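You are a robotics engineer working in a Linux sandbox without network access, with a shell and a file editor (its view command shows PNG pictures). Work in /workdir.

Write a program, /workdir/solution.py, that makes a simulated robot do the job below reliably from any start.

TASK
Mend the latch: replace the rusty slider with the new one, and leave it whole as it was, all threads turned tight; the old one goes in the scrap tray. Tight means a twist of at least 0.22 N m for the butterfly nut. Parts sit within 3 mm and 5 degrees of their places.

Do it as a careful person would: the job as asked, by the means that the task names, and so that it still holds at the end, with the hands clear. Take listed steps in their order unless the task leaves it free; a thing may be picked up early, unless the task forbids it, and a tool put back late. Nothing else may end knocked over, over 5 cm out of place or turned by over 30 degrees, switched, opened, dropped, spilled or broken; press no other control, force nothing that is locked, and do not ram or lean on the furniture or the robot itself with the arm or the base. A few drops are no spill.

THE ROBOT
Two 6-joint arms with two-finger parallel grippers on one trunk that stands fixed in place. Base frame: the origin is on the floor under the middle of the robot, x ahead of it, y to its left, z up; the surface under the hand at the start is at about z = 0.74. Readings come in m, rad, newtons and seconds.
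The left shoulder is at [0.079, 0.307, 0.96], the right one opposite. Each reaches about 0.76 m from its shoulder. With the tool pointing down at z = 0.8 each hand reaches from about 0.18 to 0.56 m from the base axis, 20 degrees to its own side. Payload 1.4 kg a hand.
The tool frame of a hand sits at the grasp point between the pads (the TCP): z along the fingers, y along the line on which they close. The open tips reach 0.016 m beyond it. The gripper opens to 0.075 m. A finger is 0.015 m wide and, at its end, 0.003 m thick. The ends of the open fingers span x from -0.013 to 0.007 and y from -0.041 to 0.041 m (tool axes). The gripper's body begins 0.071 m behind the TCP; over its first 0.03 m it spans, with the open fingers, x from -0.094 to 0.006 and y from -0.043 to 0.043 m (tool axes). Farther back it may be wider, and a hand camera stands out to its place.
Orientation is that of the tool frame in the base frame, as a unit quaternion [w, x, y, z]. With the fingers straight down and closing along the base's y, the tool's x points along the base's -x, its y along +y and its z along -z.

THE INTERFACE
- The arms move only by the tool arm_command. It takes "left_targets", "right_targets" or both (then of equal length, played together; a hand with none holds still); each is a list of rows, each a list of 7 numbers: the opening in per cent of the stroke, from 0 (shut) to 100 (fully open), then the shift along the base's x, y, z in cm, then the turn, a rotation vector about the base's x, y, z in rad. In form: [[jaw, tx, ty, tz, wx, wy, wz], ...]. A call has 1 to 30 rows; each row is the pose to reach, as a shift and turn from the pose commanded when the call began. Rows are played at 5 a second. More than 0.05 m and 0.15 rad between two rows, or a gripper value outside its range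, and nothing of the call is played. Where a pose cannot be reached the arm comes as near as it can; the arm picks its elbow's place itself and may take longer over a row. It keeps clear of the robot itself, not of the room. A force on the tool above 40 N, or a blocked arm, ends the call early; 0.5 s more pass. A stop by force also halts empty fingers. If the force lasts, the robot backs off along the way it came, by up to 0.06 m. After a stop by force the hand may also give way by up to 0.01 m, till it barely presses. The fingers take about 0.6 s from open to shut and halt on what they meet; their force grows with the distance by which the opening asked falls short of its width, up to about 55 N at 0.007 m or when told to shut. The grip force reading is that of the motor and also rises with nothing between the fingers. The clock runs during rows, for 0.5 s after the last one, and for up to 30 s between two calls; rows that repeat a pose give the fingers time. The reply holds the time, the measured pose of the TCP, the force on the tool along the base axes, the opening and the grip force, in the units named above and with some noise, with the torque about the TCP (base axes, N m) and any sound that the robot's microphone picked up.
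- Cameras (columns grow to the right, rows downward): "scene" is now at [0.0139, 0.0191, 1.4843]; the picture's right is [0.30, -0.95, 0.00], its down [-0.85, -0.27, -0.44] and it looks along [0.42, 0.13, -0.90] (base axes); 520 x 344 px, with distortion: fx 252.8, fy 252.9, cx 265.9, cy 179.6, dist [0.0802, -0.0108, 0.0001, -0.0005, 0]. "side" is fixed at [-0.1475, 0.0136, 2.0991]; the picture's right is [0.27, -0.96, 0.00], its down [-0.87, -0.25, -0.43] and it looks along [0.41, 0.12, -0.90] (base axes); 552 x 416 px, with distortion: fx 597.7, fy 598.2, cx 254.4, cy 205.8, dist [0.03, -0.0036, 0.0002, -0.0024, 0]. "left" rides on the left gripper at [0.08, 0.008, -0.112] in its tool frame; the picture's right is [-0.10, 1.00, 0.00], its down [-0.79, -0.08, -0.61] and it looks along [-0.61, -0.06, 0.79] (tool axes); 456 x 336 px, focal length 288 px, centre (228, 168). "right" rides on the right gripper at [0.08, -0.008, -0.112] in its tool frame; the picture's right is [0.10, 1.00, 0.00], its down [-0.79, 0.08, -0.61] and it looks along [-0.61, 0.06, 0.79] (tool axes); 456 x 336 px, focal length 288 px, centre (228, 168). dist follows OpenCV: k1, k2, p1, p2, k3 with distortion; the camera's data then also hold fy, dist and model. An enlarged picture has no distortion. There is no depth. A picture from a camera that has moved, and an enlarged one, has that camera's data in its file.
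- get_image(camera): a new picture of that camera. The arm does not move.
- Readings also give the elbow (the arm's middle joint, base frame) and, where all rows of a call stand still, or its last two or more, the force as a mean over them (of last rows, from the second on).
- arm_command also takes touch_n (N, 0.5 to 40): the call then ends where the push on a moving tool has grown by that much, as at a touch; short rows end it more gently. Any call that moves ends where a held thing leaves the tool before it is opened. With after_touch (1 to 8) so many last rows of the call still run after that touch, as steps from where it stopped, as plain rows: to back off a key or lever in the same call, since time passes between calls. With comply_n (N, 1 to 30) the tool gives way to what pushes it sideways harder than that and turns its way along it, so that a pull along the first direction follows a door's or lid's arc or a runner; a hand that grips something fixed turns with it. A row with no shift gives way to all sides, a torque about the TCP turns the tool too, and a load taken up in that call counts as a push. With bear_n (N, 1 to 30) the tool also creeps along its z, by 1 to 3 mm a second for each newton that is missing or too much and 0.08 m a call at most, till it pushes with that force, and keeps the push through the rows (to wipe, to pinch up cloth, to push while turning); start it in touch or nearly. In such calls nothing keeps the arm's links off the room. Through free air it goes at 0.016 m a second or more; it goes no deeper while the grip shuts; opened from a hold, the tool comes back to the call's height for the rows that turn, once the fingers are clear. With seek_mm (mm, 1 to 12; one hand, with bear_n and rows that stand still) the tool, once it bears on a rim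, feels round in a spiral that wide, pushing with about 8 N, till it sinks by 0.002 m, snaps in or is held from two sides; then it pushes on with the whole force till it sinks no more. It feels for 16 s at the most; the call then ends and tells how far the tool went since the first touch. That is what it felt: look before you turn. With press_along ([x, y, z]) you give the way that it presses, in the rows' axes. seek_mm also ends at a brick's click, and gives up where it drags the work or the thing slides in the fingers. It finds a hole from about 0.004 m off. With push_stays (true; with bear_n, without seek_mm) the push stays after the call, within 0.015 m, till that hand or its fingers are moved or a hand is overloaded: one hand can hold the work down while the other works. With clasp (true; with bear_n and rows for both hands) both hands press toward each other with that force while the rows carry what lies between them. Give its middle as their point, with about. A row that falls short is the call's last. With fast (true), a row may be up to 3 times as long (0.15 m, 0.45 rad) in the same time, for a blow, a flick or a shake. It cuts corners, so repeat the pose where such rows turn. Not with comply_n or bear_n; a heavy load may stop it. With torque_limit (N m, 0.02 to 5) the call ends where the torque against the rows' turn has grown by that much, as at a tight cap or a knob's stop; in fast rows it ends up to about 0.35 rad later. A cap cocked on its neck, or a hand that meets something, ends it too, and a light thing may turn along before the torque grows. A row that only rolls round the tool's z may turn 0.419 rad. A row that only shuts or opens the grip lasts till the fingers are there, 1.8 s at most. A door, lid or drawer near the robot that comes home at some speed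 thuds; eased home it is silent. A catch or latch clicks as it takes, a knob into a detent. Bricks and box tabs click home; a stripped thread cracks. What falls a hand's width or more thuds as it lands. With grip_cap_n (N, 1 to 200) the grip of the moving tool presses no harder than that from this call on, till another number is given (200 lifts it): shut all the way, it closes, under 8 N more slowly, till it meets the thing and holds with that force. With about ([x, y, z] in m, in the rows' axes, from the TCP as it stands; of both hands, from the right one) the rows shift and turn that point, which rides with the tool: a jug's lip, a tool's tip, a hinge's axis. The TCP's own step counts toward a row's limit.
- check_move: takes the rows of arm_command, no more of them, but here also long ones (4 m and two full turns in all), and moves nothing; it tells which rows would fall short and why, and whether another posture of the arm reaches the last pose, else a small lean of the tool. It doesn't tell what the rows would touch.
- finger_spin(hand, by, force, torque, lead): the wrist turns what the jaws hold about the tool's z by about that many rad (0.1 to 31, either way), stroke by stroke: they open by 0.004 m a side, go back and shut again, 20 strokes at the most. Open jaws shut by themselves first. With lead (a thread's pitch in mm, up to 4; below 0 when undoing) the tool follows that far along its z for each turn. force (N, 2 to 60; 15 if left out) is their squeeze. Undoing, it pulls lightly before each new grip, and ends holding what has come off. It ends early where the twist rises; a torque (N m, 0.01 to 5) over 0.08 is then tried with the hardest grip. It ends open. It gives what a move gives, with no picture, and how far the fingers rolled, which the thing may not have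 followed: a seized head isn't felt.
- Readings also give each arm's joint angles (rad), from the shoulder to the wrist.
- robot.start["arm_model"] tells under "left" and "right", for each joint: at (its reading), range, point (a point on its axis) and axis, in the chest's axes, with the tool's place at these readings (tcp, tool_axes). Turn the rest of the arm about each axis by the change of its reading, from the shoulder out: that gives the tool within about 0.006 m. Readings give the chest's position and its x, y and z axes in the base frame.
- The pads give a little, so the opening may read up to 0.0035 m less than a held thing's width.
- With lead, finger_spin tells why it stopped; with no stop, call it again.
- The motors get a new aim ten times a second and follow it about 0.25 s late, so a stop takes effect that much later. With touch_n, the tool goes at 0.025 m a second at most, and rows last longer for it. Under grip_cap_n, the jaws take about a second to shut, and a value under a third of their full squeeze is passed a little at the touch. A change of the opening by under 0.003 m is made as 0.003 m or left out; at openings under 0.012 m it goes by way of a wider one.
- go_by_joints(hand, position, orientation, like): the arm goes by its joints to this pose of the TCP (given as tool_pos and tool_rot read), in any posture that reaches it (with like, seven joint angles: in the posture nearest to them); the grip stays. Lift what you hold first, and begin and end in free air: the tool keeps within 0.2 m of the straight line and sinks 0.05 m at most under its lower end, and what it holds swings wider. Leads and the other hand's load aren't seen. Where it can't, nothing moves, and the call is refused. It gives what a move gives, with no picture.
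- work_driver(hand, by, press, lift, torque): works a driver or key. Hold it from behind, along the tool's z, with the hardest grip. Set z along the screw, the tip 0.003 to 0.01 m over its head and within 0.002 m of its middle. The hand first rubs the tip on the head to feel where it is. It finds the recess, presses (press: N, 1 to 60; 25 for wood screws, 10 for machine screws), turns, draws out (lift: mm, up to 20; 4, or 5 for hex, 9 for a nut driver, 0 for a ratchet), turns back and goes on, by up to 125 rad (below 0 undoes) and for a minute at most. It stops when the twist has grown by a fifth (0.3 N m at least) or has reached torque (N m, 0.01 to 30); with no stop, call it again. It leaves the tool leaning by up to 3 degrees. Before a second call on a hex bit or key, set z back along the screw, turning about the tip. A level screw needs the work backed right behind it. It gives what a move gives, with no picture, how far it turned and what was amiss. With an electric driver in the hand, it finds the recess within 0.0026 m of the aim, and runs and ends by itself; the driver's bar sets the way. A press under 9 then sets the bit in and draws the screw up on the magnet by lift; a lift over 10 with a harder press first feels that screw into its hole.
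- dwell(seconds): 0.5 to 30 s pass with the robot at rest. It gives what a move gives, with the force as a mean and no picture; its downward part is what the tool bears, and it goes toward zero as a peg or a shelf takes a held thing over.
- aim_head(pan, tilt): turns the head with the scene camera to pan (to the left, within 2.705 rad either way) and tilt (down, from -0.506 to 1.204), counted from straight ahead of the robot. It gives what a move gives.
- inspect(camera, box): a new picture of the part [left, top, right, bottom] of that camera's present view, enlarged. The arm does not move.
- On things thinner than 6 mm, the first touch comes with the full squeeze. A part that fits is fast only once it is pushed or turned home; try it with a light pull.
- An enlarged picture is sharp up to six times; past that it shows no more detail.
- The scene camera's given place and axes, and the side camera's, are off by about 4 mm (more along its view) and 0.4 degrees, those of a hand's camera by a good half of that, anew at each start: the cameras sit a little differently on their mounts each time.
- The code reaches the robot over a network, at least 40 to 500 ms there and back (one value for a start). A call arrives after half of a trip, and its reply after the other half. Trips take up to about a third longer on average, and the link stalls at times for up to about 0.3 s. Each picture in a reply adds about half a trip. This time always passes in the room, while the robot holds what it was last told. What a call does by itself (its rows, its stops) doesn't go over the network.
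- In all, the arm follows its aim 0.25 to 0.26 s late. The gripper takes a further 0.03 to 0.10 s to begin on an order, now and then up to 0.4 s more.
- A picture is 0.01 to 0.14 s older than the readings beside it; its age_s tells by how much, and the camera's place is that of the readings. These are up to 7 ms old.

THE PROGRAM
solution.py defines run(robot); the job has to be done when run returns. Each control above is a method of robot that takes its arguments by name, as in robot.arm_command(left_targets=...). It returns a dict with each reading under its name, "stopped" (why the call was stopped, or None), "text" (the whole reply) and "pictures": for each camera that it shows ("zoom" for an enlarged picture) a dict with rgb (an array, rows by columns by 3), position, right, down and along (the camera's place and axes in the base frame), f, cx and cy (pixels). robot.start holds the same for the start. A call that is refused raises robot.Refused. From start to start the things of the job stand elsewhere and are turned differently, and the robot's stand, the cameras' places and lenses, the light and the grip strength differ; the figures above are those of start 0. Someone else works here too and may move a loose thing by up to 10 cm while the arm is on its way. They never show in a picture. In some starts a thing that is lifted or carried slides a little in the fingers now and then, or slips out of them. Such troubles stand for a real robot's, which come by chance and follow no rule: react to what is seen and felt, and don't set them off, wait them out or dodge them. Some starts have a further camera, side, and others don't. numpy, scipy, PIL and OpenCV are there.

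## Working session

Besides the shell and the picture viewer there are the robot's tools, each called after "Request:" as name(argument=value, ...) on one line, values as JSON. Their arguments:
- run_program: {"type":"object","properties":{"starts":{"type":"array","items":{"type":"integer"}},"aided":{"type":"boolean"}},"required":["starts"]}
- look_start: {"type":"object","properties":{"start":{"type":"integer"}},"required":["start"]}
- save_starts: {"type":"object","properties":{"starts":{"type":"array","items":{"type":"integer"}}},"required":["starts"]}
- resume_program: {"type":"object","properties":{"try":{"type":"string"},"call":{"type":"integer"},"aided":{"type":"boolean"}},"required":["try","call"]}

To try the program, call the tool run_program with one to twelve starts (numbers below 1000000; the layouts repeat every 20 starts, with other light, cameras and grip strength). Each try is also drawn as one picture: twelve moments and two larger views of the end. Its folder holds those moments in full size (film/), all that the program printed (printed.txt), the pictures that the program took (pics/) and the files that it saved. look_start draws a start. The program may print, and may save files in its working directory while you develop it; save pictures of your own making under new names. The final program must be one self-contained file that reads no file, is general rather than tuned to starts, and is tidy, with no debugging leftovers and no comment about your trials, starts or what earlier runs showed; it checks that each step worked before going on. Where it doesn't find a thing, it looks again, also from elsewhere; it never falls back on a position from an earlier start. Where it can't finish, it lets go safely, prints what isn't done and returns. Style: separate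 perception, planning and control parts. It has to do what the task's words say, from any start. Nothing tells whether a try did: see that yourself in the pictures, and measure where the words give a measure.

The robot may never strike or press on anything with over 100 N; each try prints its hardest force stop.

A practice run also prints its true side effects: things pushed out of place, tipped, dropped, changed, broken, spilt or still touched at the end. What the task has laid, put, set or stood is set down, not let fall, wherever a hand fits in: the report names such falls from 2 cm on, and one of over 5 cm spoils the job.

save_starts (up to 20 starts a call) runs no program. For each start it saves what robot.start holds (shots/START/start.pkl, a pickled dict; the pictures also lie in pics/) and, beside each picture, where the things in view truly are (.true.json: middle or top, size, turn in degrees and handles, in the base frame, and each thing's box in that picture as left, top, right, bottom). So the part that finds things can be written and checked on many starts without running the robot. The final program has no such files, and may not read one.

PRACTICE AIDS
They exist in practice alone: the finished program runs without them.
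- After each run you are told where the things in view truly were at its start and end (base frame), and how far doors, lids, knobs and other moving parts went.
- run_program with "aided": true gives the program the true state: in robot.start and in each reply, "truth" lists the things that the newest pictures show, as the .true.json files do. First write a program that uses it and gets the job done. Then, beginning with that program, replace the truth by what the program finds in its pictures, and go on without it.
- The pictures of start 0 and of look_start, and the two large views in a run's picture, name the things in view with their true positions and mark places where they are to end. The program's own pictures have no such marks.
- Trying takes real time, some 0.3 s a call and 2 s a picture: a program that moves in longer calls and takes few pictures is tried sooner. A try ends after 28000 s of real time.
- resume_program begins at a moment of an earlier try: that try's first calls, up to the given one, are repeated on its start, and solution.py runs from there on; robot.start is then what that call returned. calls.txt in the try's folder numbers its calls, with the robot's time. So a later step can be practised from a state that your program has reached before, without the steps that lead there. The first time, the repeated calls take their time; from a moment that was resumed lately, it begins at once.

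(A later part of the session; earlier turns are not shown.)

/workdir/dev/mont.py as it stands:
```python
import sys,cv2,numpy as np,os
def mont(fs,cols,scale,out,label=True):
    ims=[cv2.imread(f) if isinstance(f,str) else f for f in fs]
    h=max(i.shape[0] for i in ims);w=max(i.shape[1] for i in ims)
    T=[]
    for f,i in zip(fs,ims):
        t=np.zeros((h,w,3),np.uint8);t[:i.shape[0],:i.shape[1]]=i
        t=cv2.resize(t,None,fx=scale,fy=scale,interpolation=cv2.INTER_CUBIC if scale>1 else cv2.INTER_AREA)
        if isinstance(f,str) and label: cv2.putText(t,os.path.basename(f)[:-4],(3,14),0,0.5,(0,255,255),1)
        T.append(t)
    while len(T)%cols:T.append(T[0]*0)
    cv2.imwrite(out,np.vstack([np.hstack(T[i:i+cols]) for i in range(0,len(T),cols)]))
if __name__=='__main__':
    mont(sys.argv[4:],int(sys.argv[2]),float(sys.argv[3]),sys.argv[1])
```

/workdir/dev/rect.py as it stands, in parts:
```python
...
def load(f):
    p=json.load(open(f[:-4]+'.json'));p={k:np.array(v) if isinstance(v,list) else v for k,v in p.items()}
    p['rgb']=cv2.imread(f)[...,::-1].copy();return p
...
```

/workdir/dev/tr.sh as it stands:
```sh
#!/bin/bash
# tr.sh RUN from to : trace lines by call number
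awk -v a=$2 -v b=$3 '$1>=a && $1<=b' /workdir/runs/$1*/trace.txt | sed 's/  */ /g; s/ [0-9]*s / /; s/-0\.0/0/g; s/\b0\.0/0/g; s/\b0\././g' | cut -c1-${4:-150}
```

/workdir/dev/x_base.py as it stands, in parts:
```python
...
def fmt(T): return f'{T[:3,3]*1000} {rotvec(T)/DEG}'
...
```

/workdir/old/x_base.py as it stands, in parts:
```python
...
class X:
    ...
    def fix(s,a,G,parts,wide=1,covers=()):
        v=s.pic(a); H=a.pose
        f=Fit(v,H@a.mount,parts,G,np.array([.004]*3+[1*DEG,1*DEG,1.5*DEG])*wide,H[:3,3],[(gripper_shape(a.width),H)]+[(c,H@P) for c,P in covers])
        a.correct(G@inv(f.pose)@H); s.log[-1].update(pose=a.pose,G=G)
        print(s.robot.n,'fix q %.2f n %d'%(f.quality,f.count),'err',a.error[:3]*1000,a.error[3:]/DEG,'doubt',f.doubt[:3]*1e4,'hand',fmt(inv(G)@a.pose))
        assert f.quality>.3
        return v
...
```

Request:
run_program(starts=[40], aided=true)

```text
start 40: the program crashed; ended at 57 s after 25 calls; force stops 0; side effects: none; picture: runs/023_start40/film.png
truly, at the start (base frame, m): latch plate middle [0.374, 0.243, 0.759], turned -103.0 degrees; slider middle [0.419, -0.013, 0.757], turned 32.0 degrees; latch cover middle [0.365, 0.204, 0.775], turned -103.0 degrees; stop pin middle [0.38, 0.27, 0.765], turned -103.0 degrees; butterfly nut middle [0.314, 0.216, 0.78], turned -103.0 degrees; butterfly nut middle [0.416, 0.192, 0.78], turned -103.0 degrees; cylinder lock middle [0.365, 0.204, 0.776], turned -103.0 degrees; rusty slider middle [0.369, 0.224, 0.775], turned -103.0 degrees; scrap top [0.405, -0.169, 0.744], turned -93.0 degrees; scrap tray middle [0.405, -0.169, 0.752], turned -93.0 degrees; lock holder middle [0.44, 0.53, 0.76], turned -90.0 degrees; latch leaflet middle [0.618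, 0.461, 0.873], turned -91.0 degrees; radio leaflet middle [0.659, -0.04, 0.873], turned 90.0 degrees
truly, at the end (base frame, m): latch plate middle [0.374, 0.243, 0.759], turned -103.0 degrees; slider middle [0.419, -0.013, 0.757], turned 32.0 degrees; latch cover middle [0.365, 0.204, 0.775], turned -103.0 degrees; stop pin middle [0.38, 0.27, 0.765], turned -103.0 degrees; butterfly nut middle [0.314, 0.216, 0.78], turned -103.0 degrees; butterfly nut middle [0.416, 0.192, 0.78], turned -103.0 degrees; cylinder lock middle [0.365, 0.204, 0.776], turned -103.0 degrees; rusty slider middle [0.369, 0.224, 0.775], turned -103.0 degrees; scrap top [0.405, -0.169, 0.744], turned -93.0 degrees; scrap tray middle [0.405, -0.169, 0.752], turned -93.0 degrees; lock holder middle [0.44, 0.53, 0.76], turned -90.0 degrees; latch leaflet middle [0.618, 0.461, 0.873], turned -91.0 degrees; radio leaflet middle [0.659, -0.04, 0.873], turned 90.0 degrees
50 [-1.1 -1.  -1.5] [-0.4  0.5 -1. ] 0.0263
  shut [-1.1 -1.  -1.5] [ 0.8  1.6 -1.1] 0.005
30 [-0.8 -0.9  0.2] [ 0.1  0.9 -0.5] 0.0258
  shut [-1.1 -0.8  0.2] [-0.5 -0.5 -1.5] 0.0039
22 [-1.4 -1.5 -1.1] [-0.1 -0.5 -0.1] 0.0258
  shut [-1.3 -1.3 -1. ] [0.5 1.3 0.2] 0.0034
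16 [-1.7 -0.8 -1.4] [ 0.5 -0.7 -0.1] 0.0266
  shut [-1.6 -0.3 -1.4] [-0.6 -0.3 -0.8] 0.0031
10 [-1.  -1.1 -1. ] [-1.2 -0.6 -0.3] 0.026
  shut [-1.2 -0.8 -1. ] [-0.8 -1.6 -0.6] 0.0042
   !! arm_command ['left hand out of reach, approached as far as the arm can: row 15 (row 15: joint 4 at its end (1 is at the shoulder); short by 0.027 m and 0.105 rad)']
Traceback (most recent call last):
  File "solution.py", line 1688, in run
    arm.follow([(at(250),False),(T,True)],30*MM); lo.go_to(('scene',.5,.9))
    ~~~~~~~~~~^^^^^^^^^^^^^^^^^^^^^^^^^^^^^^^^^^
  File "solution.py", line 1173, in follow
    self.play(commands[1:])
    ~~~~~~~~~^^^^^^^^^^^^^^
  File "solution.py", line 1162, in play
    raise Trouble(f"the {self.side} arm stopped: {reply['stopped'] or 'out of reach'}")
<run_path>.Trouble: the left arm stopped: out of reach
```

```bash
cd /workdir/dev && cat > t.py <<'E'
from lib import *
for f in pickle.load(open('/workdir/runs/021_start40/fix.pkl','rb')):
    if 120<f['n']<226: print(f['n'],f['name'],fmt(f['read']),'|',fmt(f['true']))
fs=sorted(glob.glob('/workdir/runs/023_start40/pics/*zoom*.png')); print(fs)
mont([cv2.imread(f) for f in fs],2,1.5,'/workdir/v/a.png')
E
python3 t.py
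```

```text
125 plate [396.4 325.  813.2] [  0.1  -1.  -15.7] | [389.1 327.1 815.5] [ -0.2   0.4 -14.2]
127 plate [395.1 323.3 794.1] [  0.5  -1.2 -14.2] | [388.3 324.1 796.5] [  0.3   0.2 -12.9]
145 rusty slider [267.4 496.  800. ] [ -4.7 -19.7 -40.9] | [260.4 495.1 803.4] [ -6.6 -18.5 -39.6]
147 rusty slider [265.5 489.7 774.3] [ -5.2 -20.4 -40.6] | [257.9 488.2 778. ] [ -7.  -19.  -39.4]
174 rusty slider [265.2 492.9 786.8] [ -4.  -19.6 -40.3] | [256.6 488.3 791.5] [ -6.2 -17.8 -39.1]
177 rusty slider [269.6 493.  771.9] [ -4.6 -20.8 -40.1] | [261.4 488.5 776.8] [ -6.7 -19.  -39.1]
207 rusty slider [268.3 488.8 781. ] [ -4.9 -21.1 -39.1] | [259.9 484.1 785.6] [ -6.3 -19.1 -37.5]
210 rusty slider [273.6 493.8 772.1] [ -5.3 -21.6 -39.8] | [265.5 488.9 776.6] [ -6.6 -19.5 -38.3]
221 tray [ 312.  -177.5  799.7] [-17.2 -18.4 -93.2] | [ 313.4 -165.1  802.4] [-15.6 -16.3 -91.8]
['/workdir/runs/023_start40/pics/006_zoom.png', '/workdir/runs/023_start40/pics/008_zoom.png', '/workdir/runs/023_start40/pics/021_zoom.png', '/workdir/runs/023_start40/pics/023_zoom.png']
```

View /workdir/v/a.png

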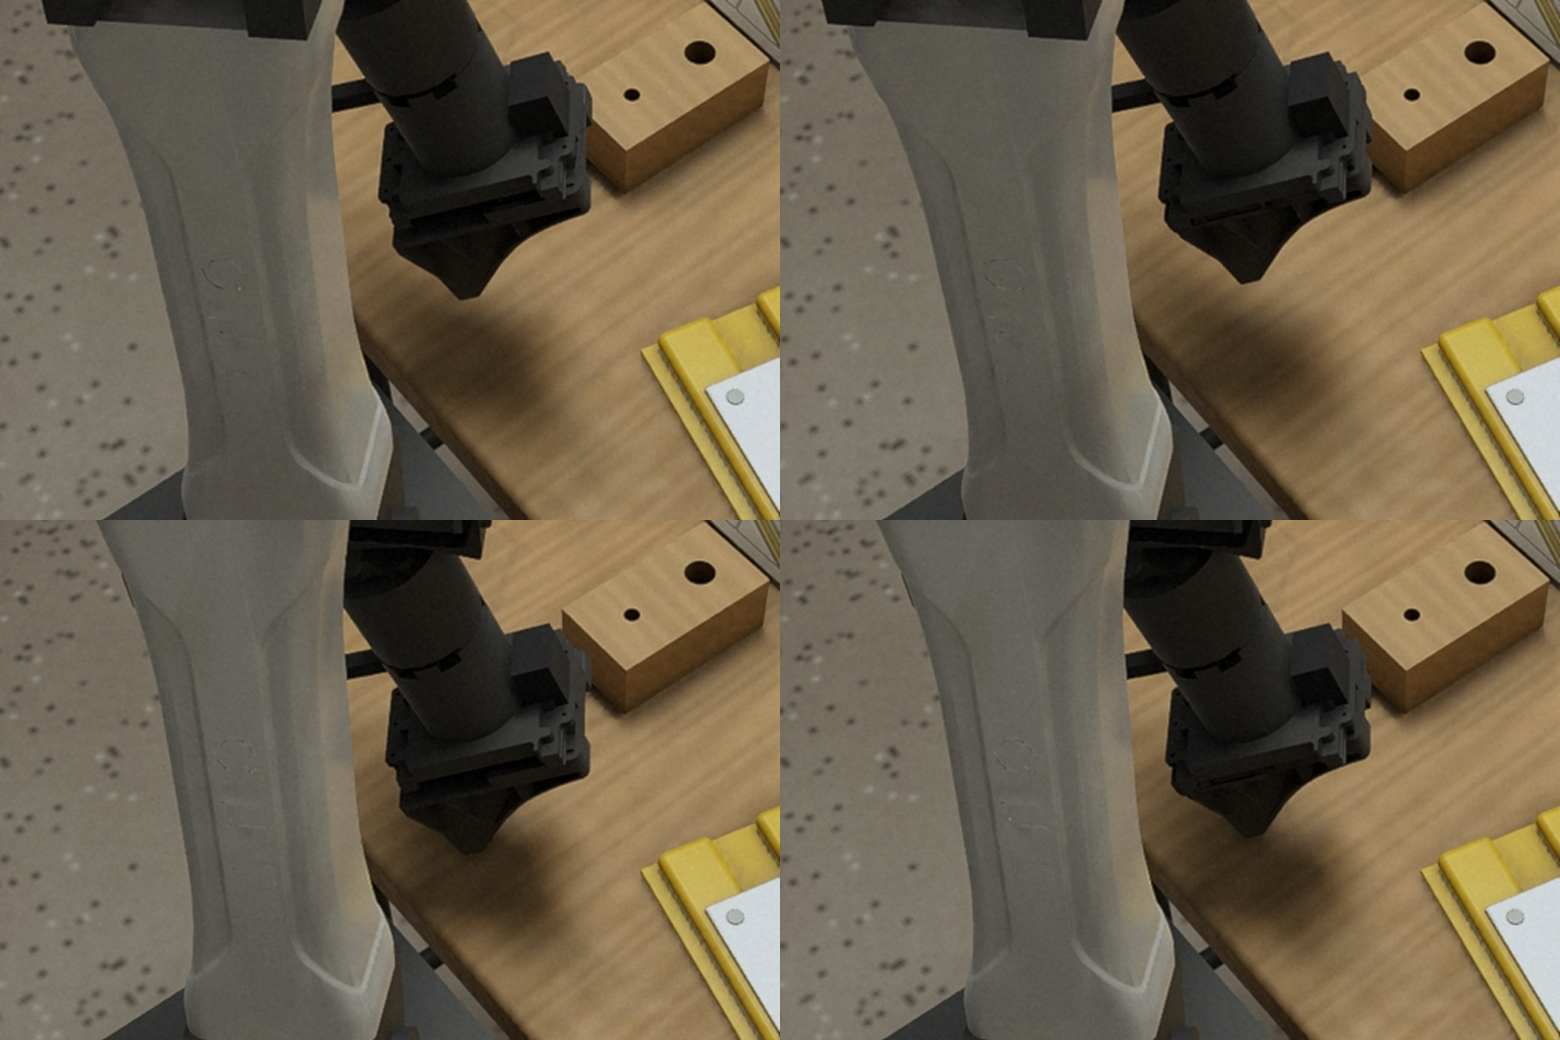

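```bash
cd /workdir && dev/tr.sh 021_start40 215 227 120; for s in 40 42 46 48 50 54; do awk '/ MOVE /{m=$4" "$6" "$7} / grasp z/{if(m~/w6|w30/){g=$0; print "'$s'",m,$4,$6,$7,$8,$9,$10,$12,$13,$14}} /in_fingers/{if(g!=""){print "        ",$7,$10,$11,$12,$13,$14; g=""}}' runs/021_start$s/trace.txt; done | grep -v " z2[0-9] " | cut -c1-100
```

```text
215 settle z11 off [.7 -.8 2.9][0 -.5 -.1] F [-3 -2 14] w25.5 
219 travel left [307 -169 806] off [2.0 -1.3 0][.1 -.2 .1] trim [-1.1 2.4 -10.9][.8 .4 -.4]
220 fit in_fingers rusty slider q0.67 w0.26 n285 [.8 1.2 -.1][-.2 .1 -.5]
221 fit locate tray q0.67 w0.54 n117 [-3.3 -4.0 3.0][0 -.1 0]
222 settle z45 off [-1.4 1.8 -13.3][.9 .4 -.7] F [-3 5 -4] w6.7 
223 settle z45 off [-1.5 .7 -3.1][.2 .2 -.2] F [2 -4 -4] w6.7 
224 set_down z11 off [4.4 -4.7 11.0][-1.4 -.7 .2] F [1 -3 1] w6.7 
227 MOVED [('rusty slider', [.416, -.165, .802], -3.0, 2)]
227 MOVE new slider right w6/90/0 None [400 -15 740] -30
         q0.69 [-0.0 0.3 -1.2][0.3 -0.2 -0.3]
40 rusty left w6/-90/-20 z11 [0.5 -2.2 2.8][-0.3 -0.4 -0.2] [-2 -2 3]
40 rusty left w6/-90/-20 z11 [-0.8 0.8 3.8][0.1 0.1 0.4] [-2 -1 7]
40 rusty left w6/-90/-20 z11 [0.3 -1.4 3.8][0.0 -0.4 0.0] [-2 -1 5]
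         q0.67 [0.8 1.2 -0.1][-0.2 0.1 -0.5]
40 new right w6/90/0 z10 [-1.4 -0.0 0.8][-0.1 -0.0 0.1] [-0 -2 1]
         q0.61 [-1.1 0.2 -1.6][0.1 -0.6 -0.0]
40 new left w6/90/0 z10 [0.7 0.6 1.2][-0.1 0.0 0.2] [-0 1 -1]
         q0.57 [0.4 -0.2 0.2][-0.0 0.6 -0.1]
         w0.33 0.1 0.3][-0.1 -1.1 -0.0] 
         w0.54 -0.0 0.4][0.0 -0.1 0.2] 
         q0.66 [0.5 0.2 -1.3][0.4 -0.4 -0.3]
42 rusty right w6/-90/10 z10 [0.4 -0.6 1.2][0.2 -0.1 -0.1] [0 1 1]
         q0.52 [-0.5 0.3 0.7][0.6 -0.7 0.2]
42 new left w6/90/-30 z11 [-0.3 -2.1 2.5][-0.4 -0.1 -0.1] [1 -1 1]
         q0.67 [1.1 -0.2 0.3][0.3 0.4 -0.6]
         w0.32 -0.1 -0.2][0.0 -1.0 -0.0] 
         q0.72 [0.9 0.2 -0.7][-0.0 0.3 -0.2]
46 rusty right w6/90/0 z10 [1.0 -0.0 1.5][0.1 -0.1 0.0] [-1 -1 0]
         q0.67 [-0.9 0.2 0.6][-0.6 -1.1 -0.6]
46 new right w6/90/0 z10 [-1.0 0.1 -0.9][-0.1 0.2 0.4] [1 2 -0]
         q0.65 [1.1 -0.4 -0.2][-0.2 0.3 0.0]
46 new left w6/90/-10 z10 [-0.6 -0.9 0.9][-0.0 -0.1 -0.1] [-0 1 -1]
         q0.64 [1.0 -0.5 0.6][-0.2 1.2 0.1]
         w0.35 -0.2 -0.8][0.2 0.9 0.0] 
         q0.73 [0.6 0.1 -0.4][-0.3 0.4 0.0]
48 rusty right w6/90/-10 z10 [0.9 1.3 2.1][0.2 -0.4 -0.1] [4 4 -1]
         q0.71 [-0.2 0.4 1.2][-0.1 0.6 -0.5]
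48 new right w30/180/-15 z1 [2.4 0.6 3.2][0.0 -0.4 -0.0] [3 2 2]
         q0.67 [-0.5 -0.2 -0.4][-0.0 -0.0 0.2]
48 new left w6/90/0 z10 [-0.2 -0.2 0.6][-0.3 -0.1 0.1] [-0 1 0]
         q0.64 [-0.9 -0.2 1.2][-0.6 -0.4 -0.2]
         w0.46 0.1 1.3][-0.1 -0.8 -0.0] 
         q0.70 [0.2 0.1 -0.4][0.1 -0.5 -0.1]
50 rusty left w6/90/-20 z11 [0.7 0.2 1.2][0.2 -0.3 0.0] [1 1 -1]
         q0.70 [0.5 -0.3 -0.4][0.1 -0.1 0.0]
50 new right w30/180/-15 z1 [0.3 0.2 1.7][0.1 -0.1 -0.2] [-2 -2 1]
         q0.66 [0.2 0.5 -0.8][0.0 -0.5 -0.3]
50 new left w6/90/-20 z11 [0.2 -1.1 0.7][-0.1 -0.1 -0.2] [1 -1 1]
         q0.74 [0.8 0.2 -0.1][0.1 0.1 -0.4]
50 new left w6/90/-20 z11 [0.3 -1.0 1.0][-0.5 -0.1 -0.1] [1 -1 0]
         q0.74 [0.9 0.5 0.3][-0.2 0.3 -0.4]
50 new left w6/90/-20 z11 [1.4 -1.7 2.3][-0.3 -0.2 -0.1] [-3 2 1]
         q0.71 [0.7 -0.3 1.0][-0.4 0.3 -0.2]
50 new left w6/90/-20 z11 [2.1 -2.1 3.6][-0.4 -0.4 -0.1] [0 0 -0]
         q0.74 [0.8 -0.1 0.9][-0.1 0.3 -0.6]
50 new left w6/90/-20 z11 [1.3 -0.8 1.7][-0.4 -0.2 -0.2] [-1 0 2]
         q0.72 [0.8 -0.6 1.2][-0.1 0.6 -0.5]
50 new left w6/90/-10 z10 [0.5 -0.8 2.2][-0.4 -0.3 -0.1] [-0 1 1]
         q0.65 [0.9 -0.6 1.4][-0.5 1.8 -0.1]
         w0.21 -0.1 0.3][-0.1 -1.2 -0.0] 
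         w0.66 -0.1 -0.4][0.5 -0.1 0.1] 
         q0.55 [0.3 -0.3 -0.3][0.2 -0.4 -0.4]
54 new left w6/-90/20 z11 [0.5 -0.0 1.2][-0.3 0.1 0.1] [-0 -1 1]
         q0.63 [-2.9 -0.1 -1.4][0.1 -1.8 -0.2]
54 new left w6/90/0 z10 [-1.9 0.9 -0.2][0.0 0.3 0.1] [0 0 -0]
         q0.56 [1.0 -0.1 0.3][0.5 1.5 -0.1]
         w0.19 -0.0 -0.2][-0.1 -1.4 -0.0] 
```

```bash
cd /workdir
cp -r src old/src_021; dev/tr.sh 021_start42 22 37 120; dev/tr.sh 021_start54 28 37 120;  dev/tr.sh 021_start50 0 21 120;  dev/tr.sh 021_start50 122 153 120 | grep -v fit;  dev/tr.sh 021_start50 228 247 120
```

```text
22 examine new slider .59 [420 -82 740] [-0 -0 -165]
22 MOVE holder left w60/0/0 None [453 424 740] -0
23 travel left [438 424 808] off [3.3 -2.2 2.5][0 -.8 .9] trim [0 0 0][0 0 0]
24 fit locate holder q0.78 w0.73 n222 [3.0 5.5 -2.4][.7 -.1 -4.9]
25 settle z44 off [-1.6 -.1 -1.5][0 .3 -.1] F [2 -1 -0] w75.0 
26 fit locate holder q0.77 w0.73 n259 [.2 2.3 .4][.1 -.1 .2]
27 grasp z20 off [-.9 -.3 -1.5][.2 .1 .1] F [-2 0 0] w75.0 
28 settle z20 off [.2 -.3 -.1][0 0 0] F [2 1 -0] w75.0 
31 travel left [452 424 808] off [.7 1.1 -.7][.3 -.7 -.2] trim [.7 .2 .8][0 -.1 0]
32 fit in_fingers holder q0.68 w0.54 n179 [-.2 0 .4][0 -.1 .2]
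33 settle z47 off [0 -1.3 -1.5][-.3 .3 -.2] F [2 1 -2] w59.7 
34 set_down z13 off [1.2 .6 6.9][.4 -.6 .1] F [-2 -1 1] w59.7 
37 MOVED [('holder', [.456, .433, .807], -90.0, 1)]
37 MOVE lock left w24/0/0 holder [26 0 5] 75
30 travel left [386 568 809] off [1.4 -.1 -.6][.3 -.4 .6] trim [-.6 -.4 .4][-.2 0 .1]
31 fit in_fingers holder q0.73 w0.66 n185 [-.1 -.1 -.4][.5 -.1 .1]
32 settle z49 off [-.4 -1.8 -5.1][-.6 .2 0] F [4 3 -2] w59.7 
33 settle z49 off [-1.3 -1.1 -1.9][-.1 .3 0] F [2 2 -2] w59.7 
34 set_down z15 off [.4 2.3 6.5][.7 -.3 -.2] F [-1 -0 -0] w59.7 
37 MOVED [('holder', [.387, .569, .807], -90.0, 1)]
37 MOVE lock left w24/0/0 holder [26 0 5] 105
1 fit calibrate None q0.81 w0.79 n204 [0 -3.1 -1.8][0 0 0]
2 fit calibrate None q0.82 w0.81 n206 [3.1 2.2 -1.8][0 0 0]
2 FREE_HANDS
4 travel left [98 517 990] off [-1.6 -1.2 -1.1][.6 .2 -.6] trim [0 0 0][0 0 0]
7 travel right [98 -517 990] off [2.0 -4.9 -.2][-.6 0 -.2] trim [0 0 0][0 0 0]
7 SURVEY
16 examine plate .60 [285 291 740] [-0 -0 -105]
17 examine tray .69 [295 -136 740] [-0 -0 -167]
18 examine first leaflet .80 [537 473 740] [0 0 0]
19 examine second leaflet .70 [558 16 740] [0 0 180]
20 examine holder .74 [339 582 740] [0 0 0]
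21 examine new slider .68 [288 50 740] [0 0 -22]
21 MOVE lock left w24/0/0 holder [26 0 5] 0
122 settle z1 off [.8 1.4 2.1][.2 -.3 0] F [1 2 4] w48.0 
126 travel right [326 21 791] off [-1.8 -1.4 -.2][0 .5 .5] trim [-1.8 -4.0 -6.4][-.7 .5 .1]
128 settle z31 off [-2.8 -6.6 -9.2][-.9 .9 -.1] F [-2 -1 -3] w29.4 
129 settle z31 off [-2.1 -.2 -1.1][-.4 .1 .4] F [3 1 -4] w29.4 
130 set_down z-3 off [2.7 2.5 4.6][.6 -.5 0] F [0 0 -0] w29.4 
133 MOVED [('new slider', [.314, 008, .806], -139.0, 0)]
133 MOVE new slider left w6/90/-20 None [320 15 740] -140
135 travel right [98 -517 990] off [2.3 -3.0 .6][-.2 0 -.5] trim [1.5 1.4 1.5][.3 -.2 0]
137 travel left [403 81 799] off [.4 2.0 3.4][-.1 -1.0 .5] trim [.4 -.8 .5][-.2 -.2 .2]
139 settle z38 off [-2.5 1.4 -2.4][.2 .4 .2] F [-1 1 -1] w25.8 
140 settle z38 off [2.0 0 1.3][-.2 -.3 -.1] F [2 -1 1] w25.8 
142 grasp z11 off [.2 -1.1 .7][-.1 -.1 -.2] F [1 -1 1] w25.8 
143 settle z11 off [1.7 -1.2 1.3][-.2 0 0] F [0 -1 1] w25.8 
144 settle z11 off [-.9 -.1 -.3][.1 -.3 0] F [-3 3 1] w25.8 
147 travel left [400 78 799] off [-3.2 4.5 -9.0][.6 1.3 0] trim [.9 -1.3 1.3][-.2 -.2 0]
149 settle z38 off [-.1 -.1 .2][.1 .1 .1] F [0 -1 -3] w6.7 
150 set_down z4 off [2.7 -3.2 6.3][-.6 -.4 -.2] F [1 -0 1] w6.7 
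153 MOVED [('new slider', [.315, 013, .796], -140.0, 2)]
153 MOVE new slider left w6/90/-20 None [320 15 740] -140
228 MOVED [('new slider', [.311, 019, .795], -143.0, 2)]
228 TROUBLE the new slider gets no nearer to its place
228 FREE_HANDS
234 travel left [98 517 990] off [2.2 -1.6 -.2][.1 -.9 -.7] trim [.2 -.9 1.3][-.2 -.4 0]
234 SURVEY
242 examine plate .63 [286 291 740] [-0 -0 -105]
243 examine tray .61 [290 -135 740] [-0 -0 -167]
244 examine first leaflet .80 [537 473 740] [0 0 0]
245 examine second leaflet .70 [558 16 740] [0 0 180]
246 examine holder .55 [338 583 740] [0 0 1]
247 examine new slider .65 [318 20 740] [-0 -0 -142]
247 MOVE new slider left w6/90/-10 plate [20 0 18] 0
```

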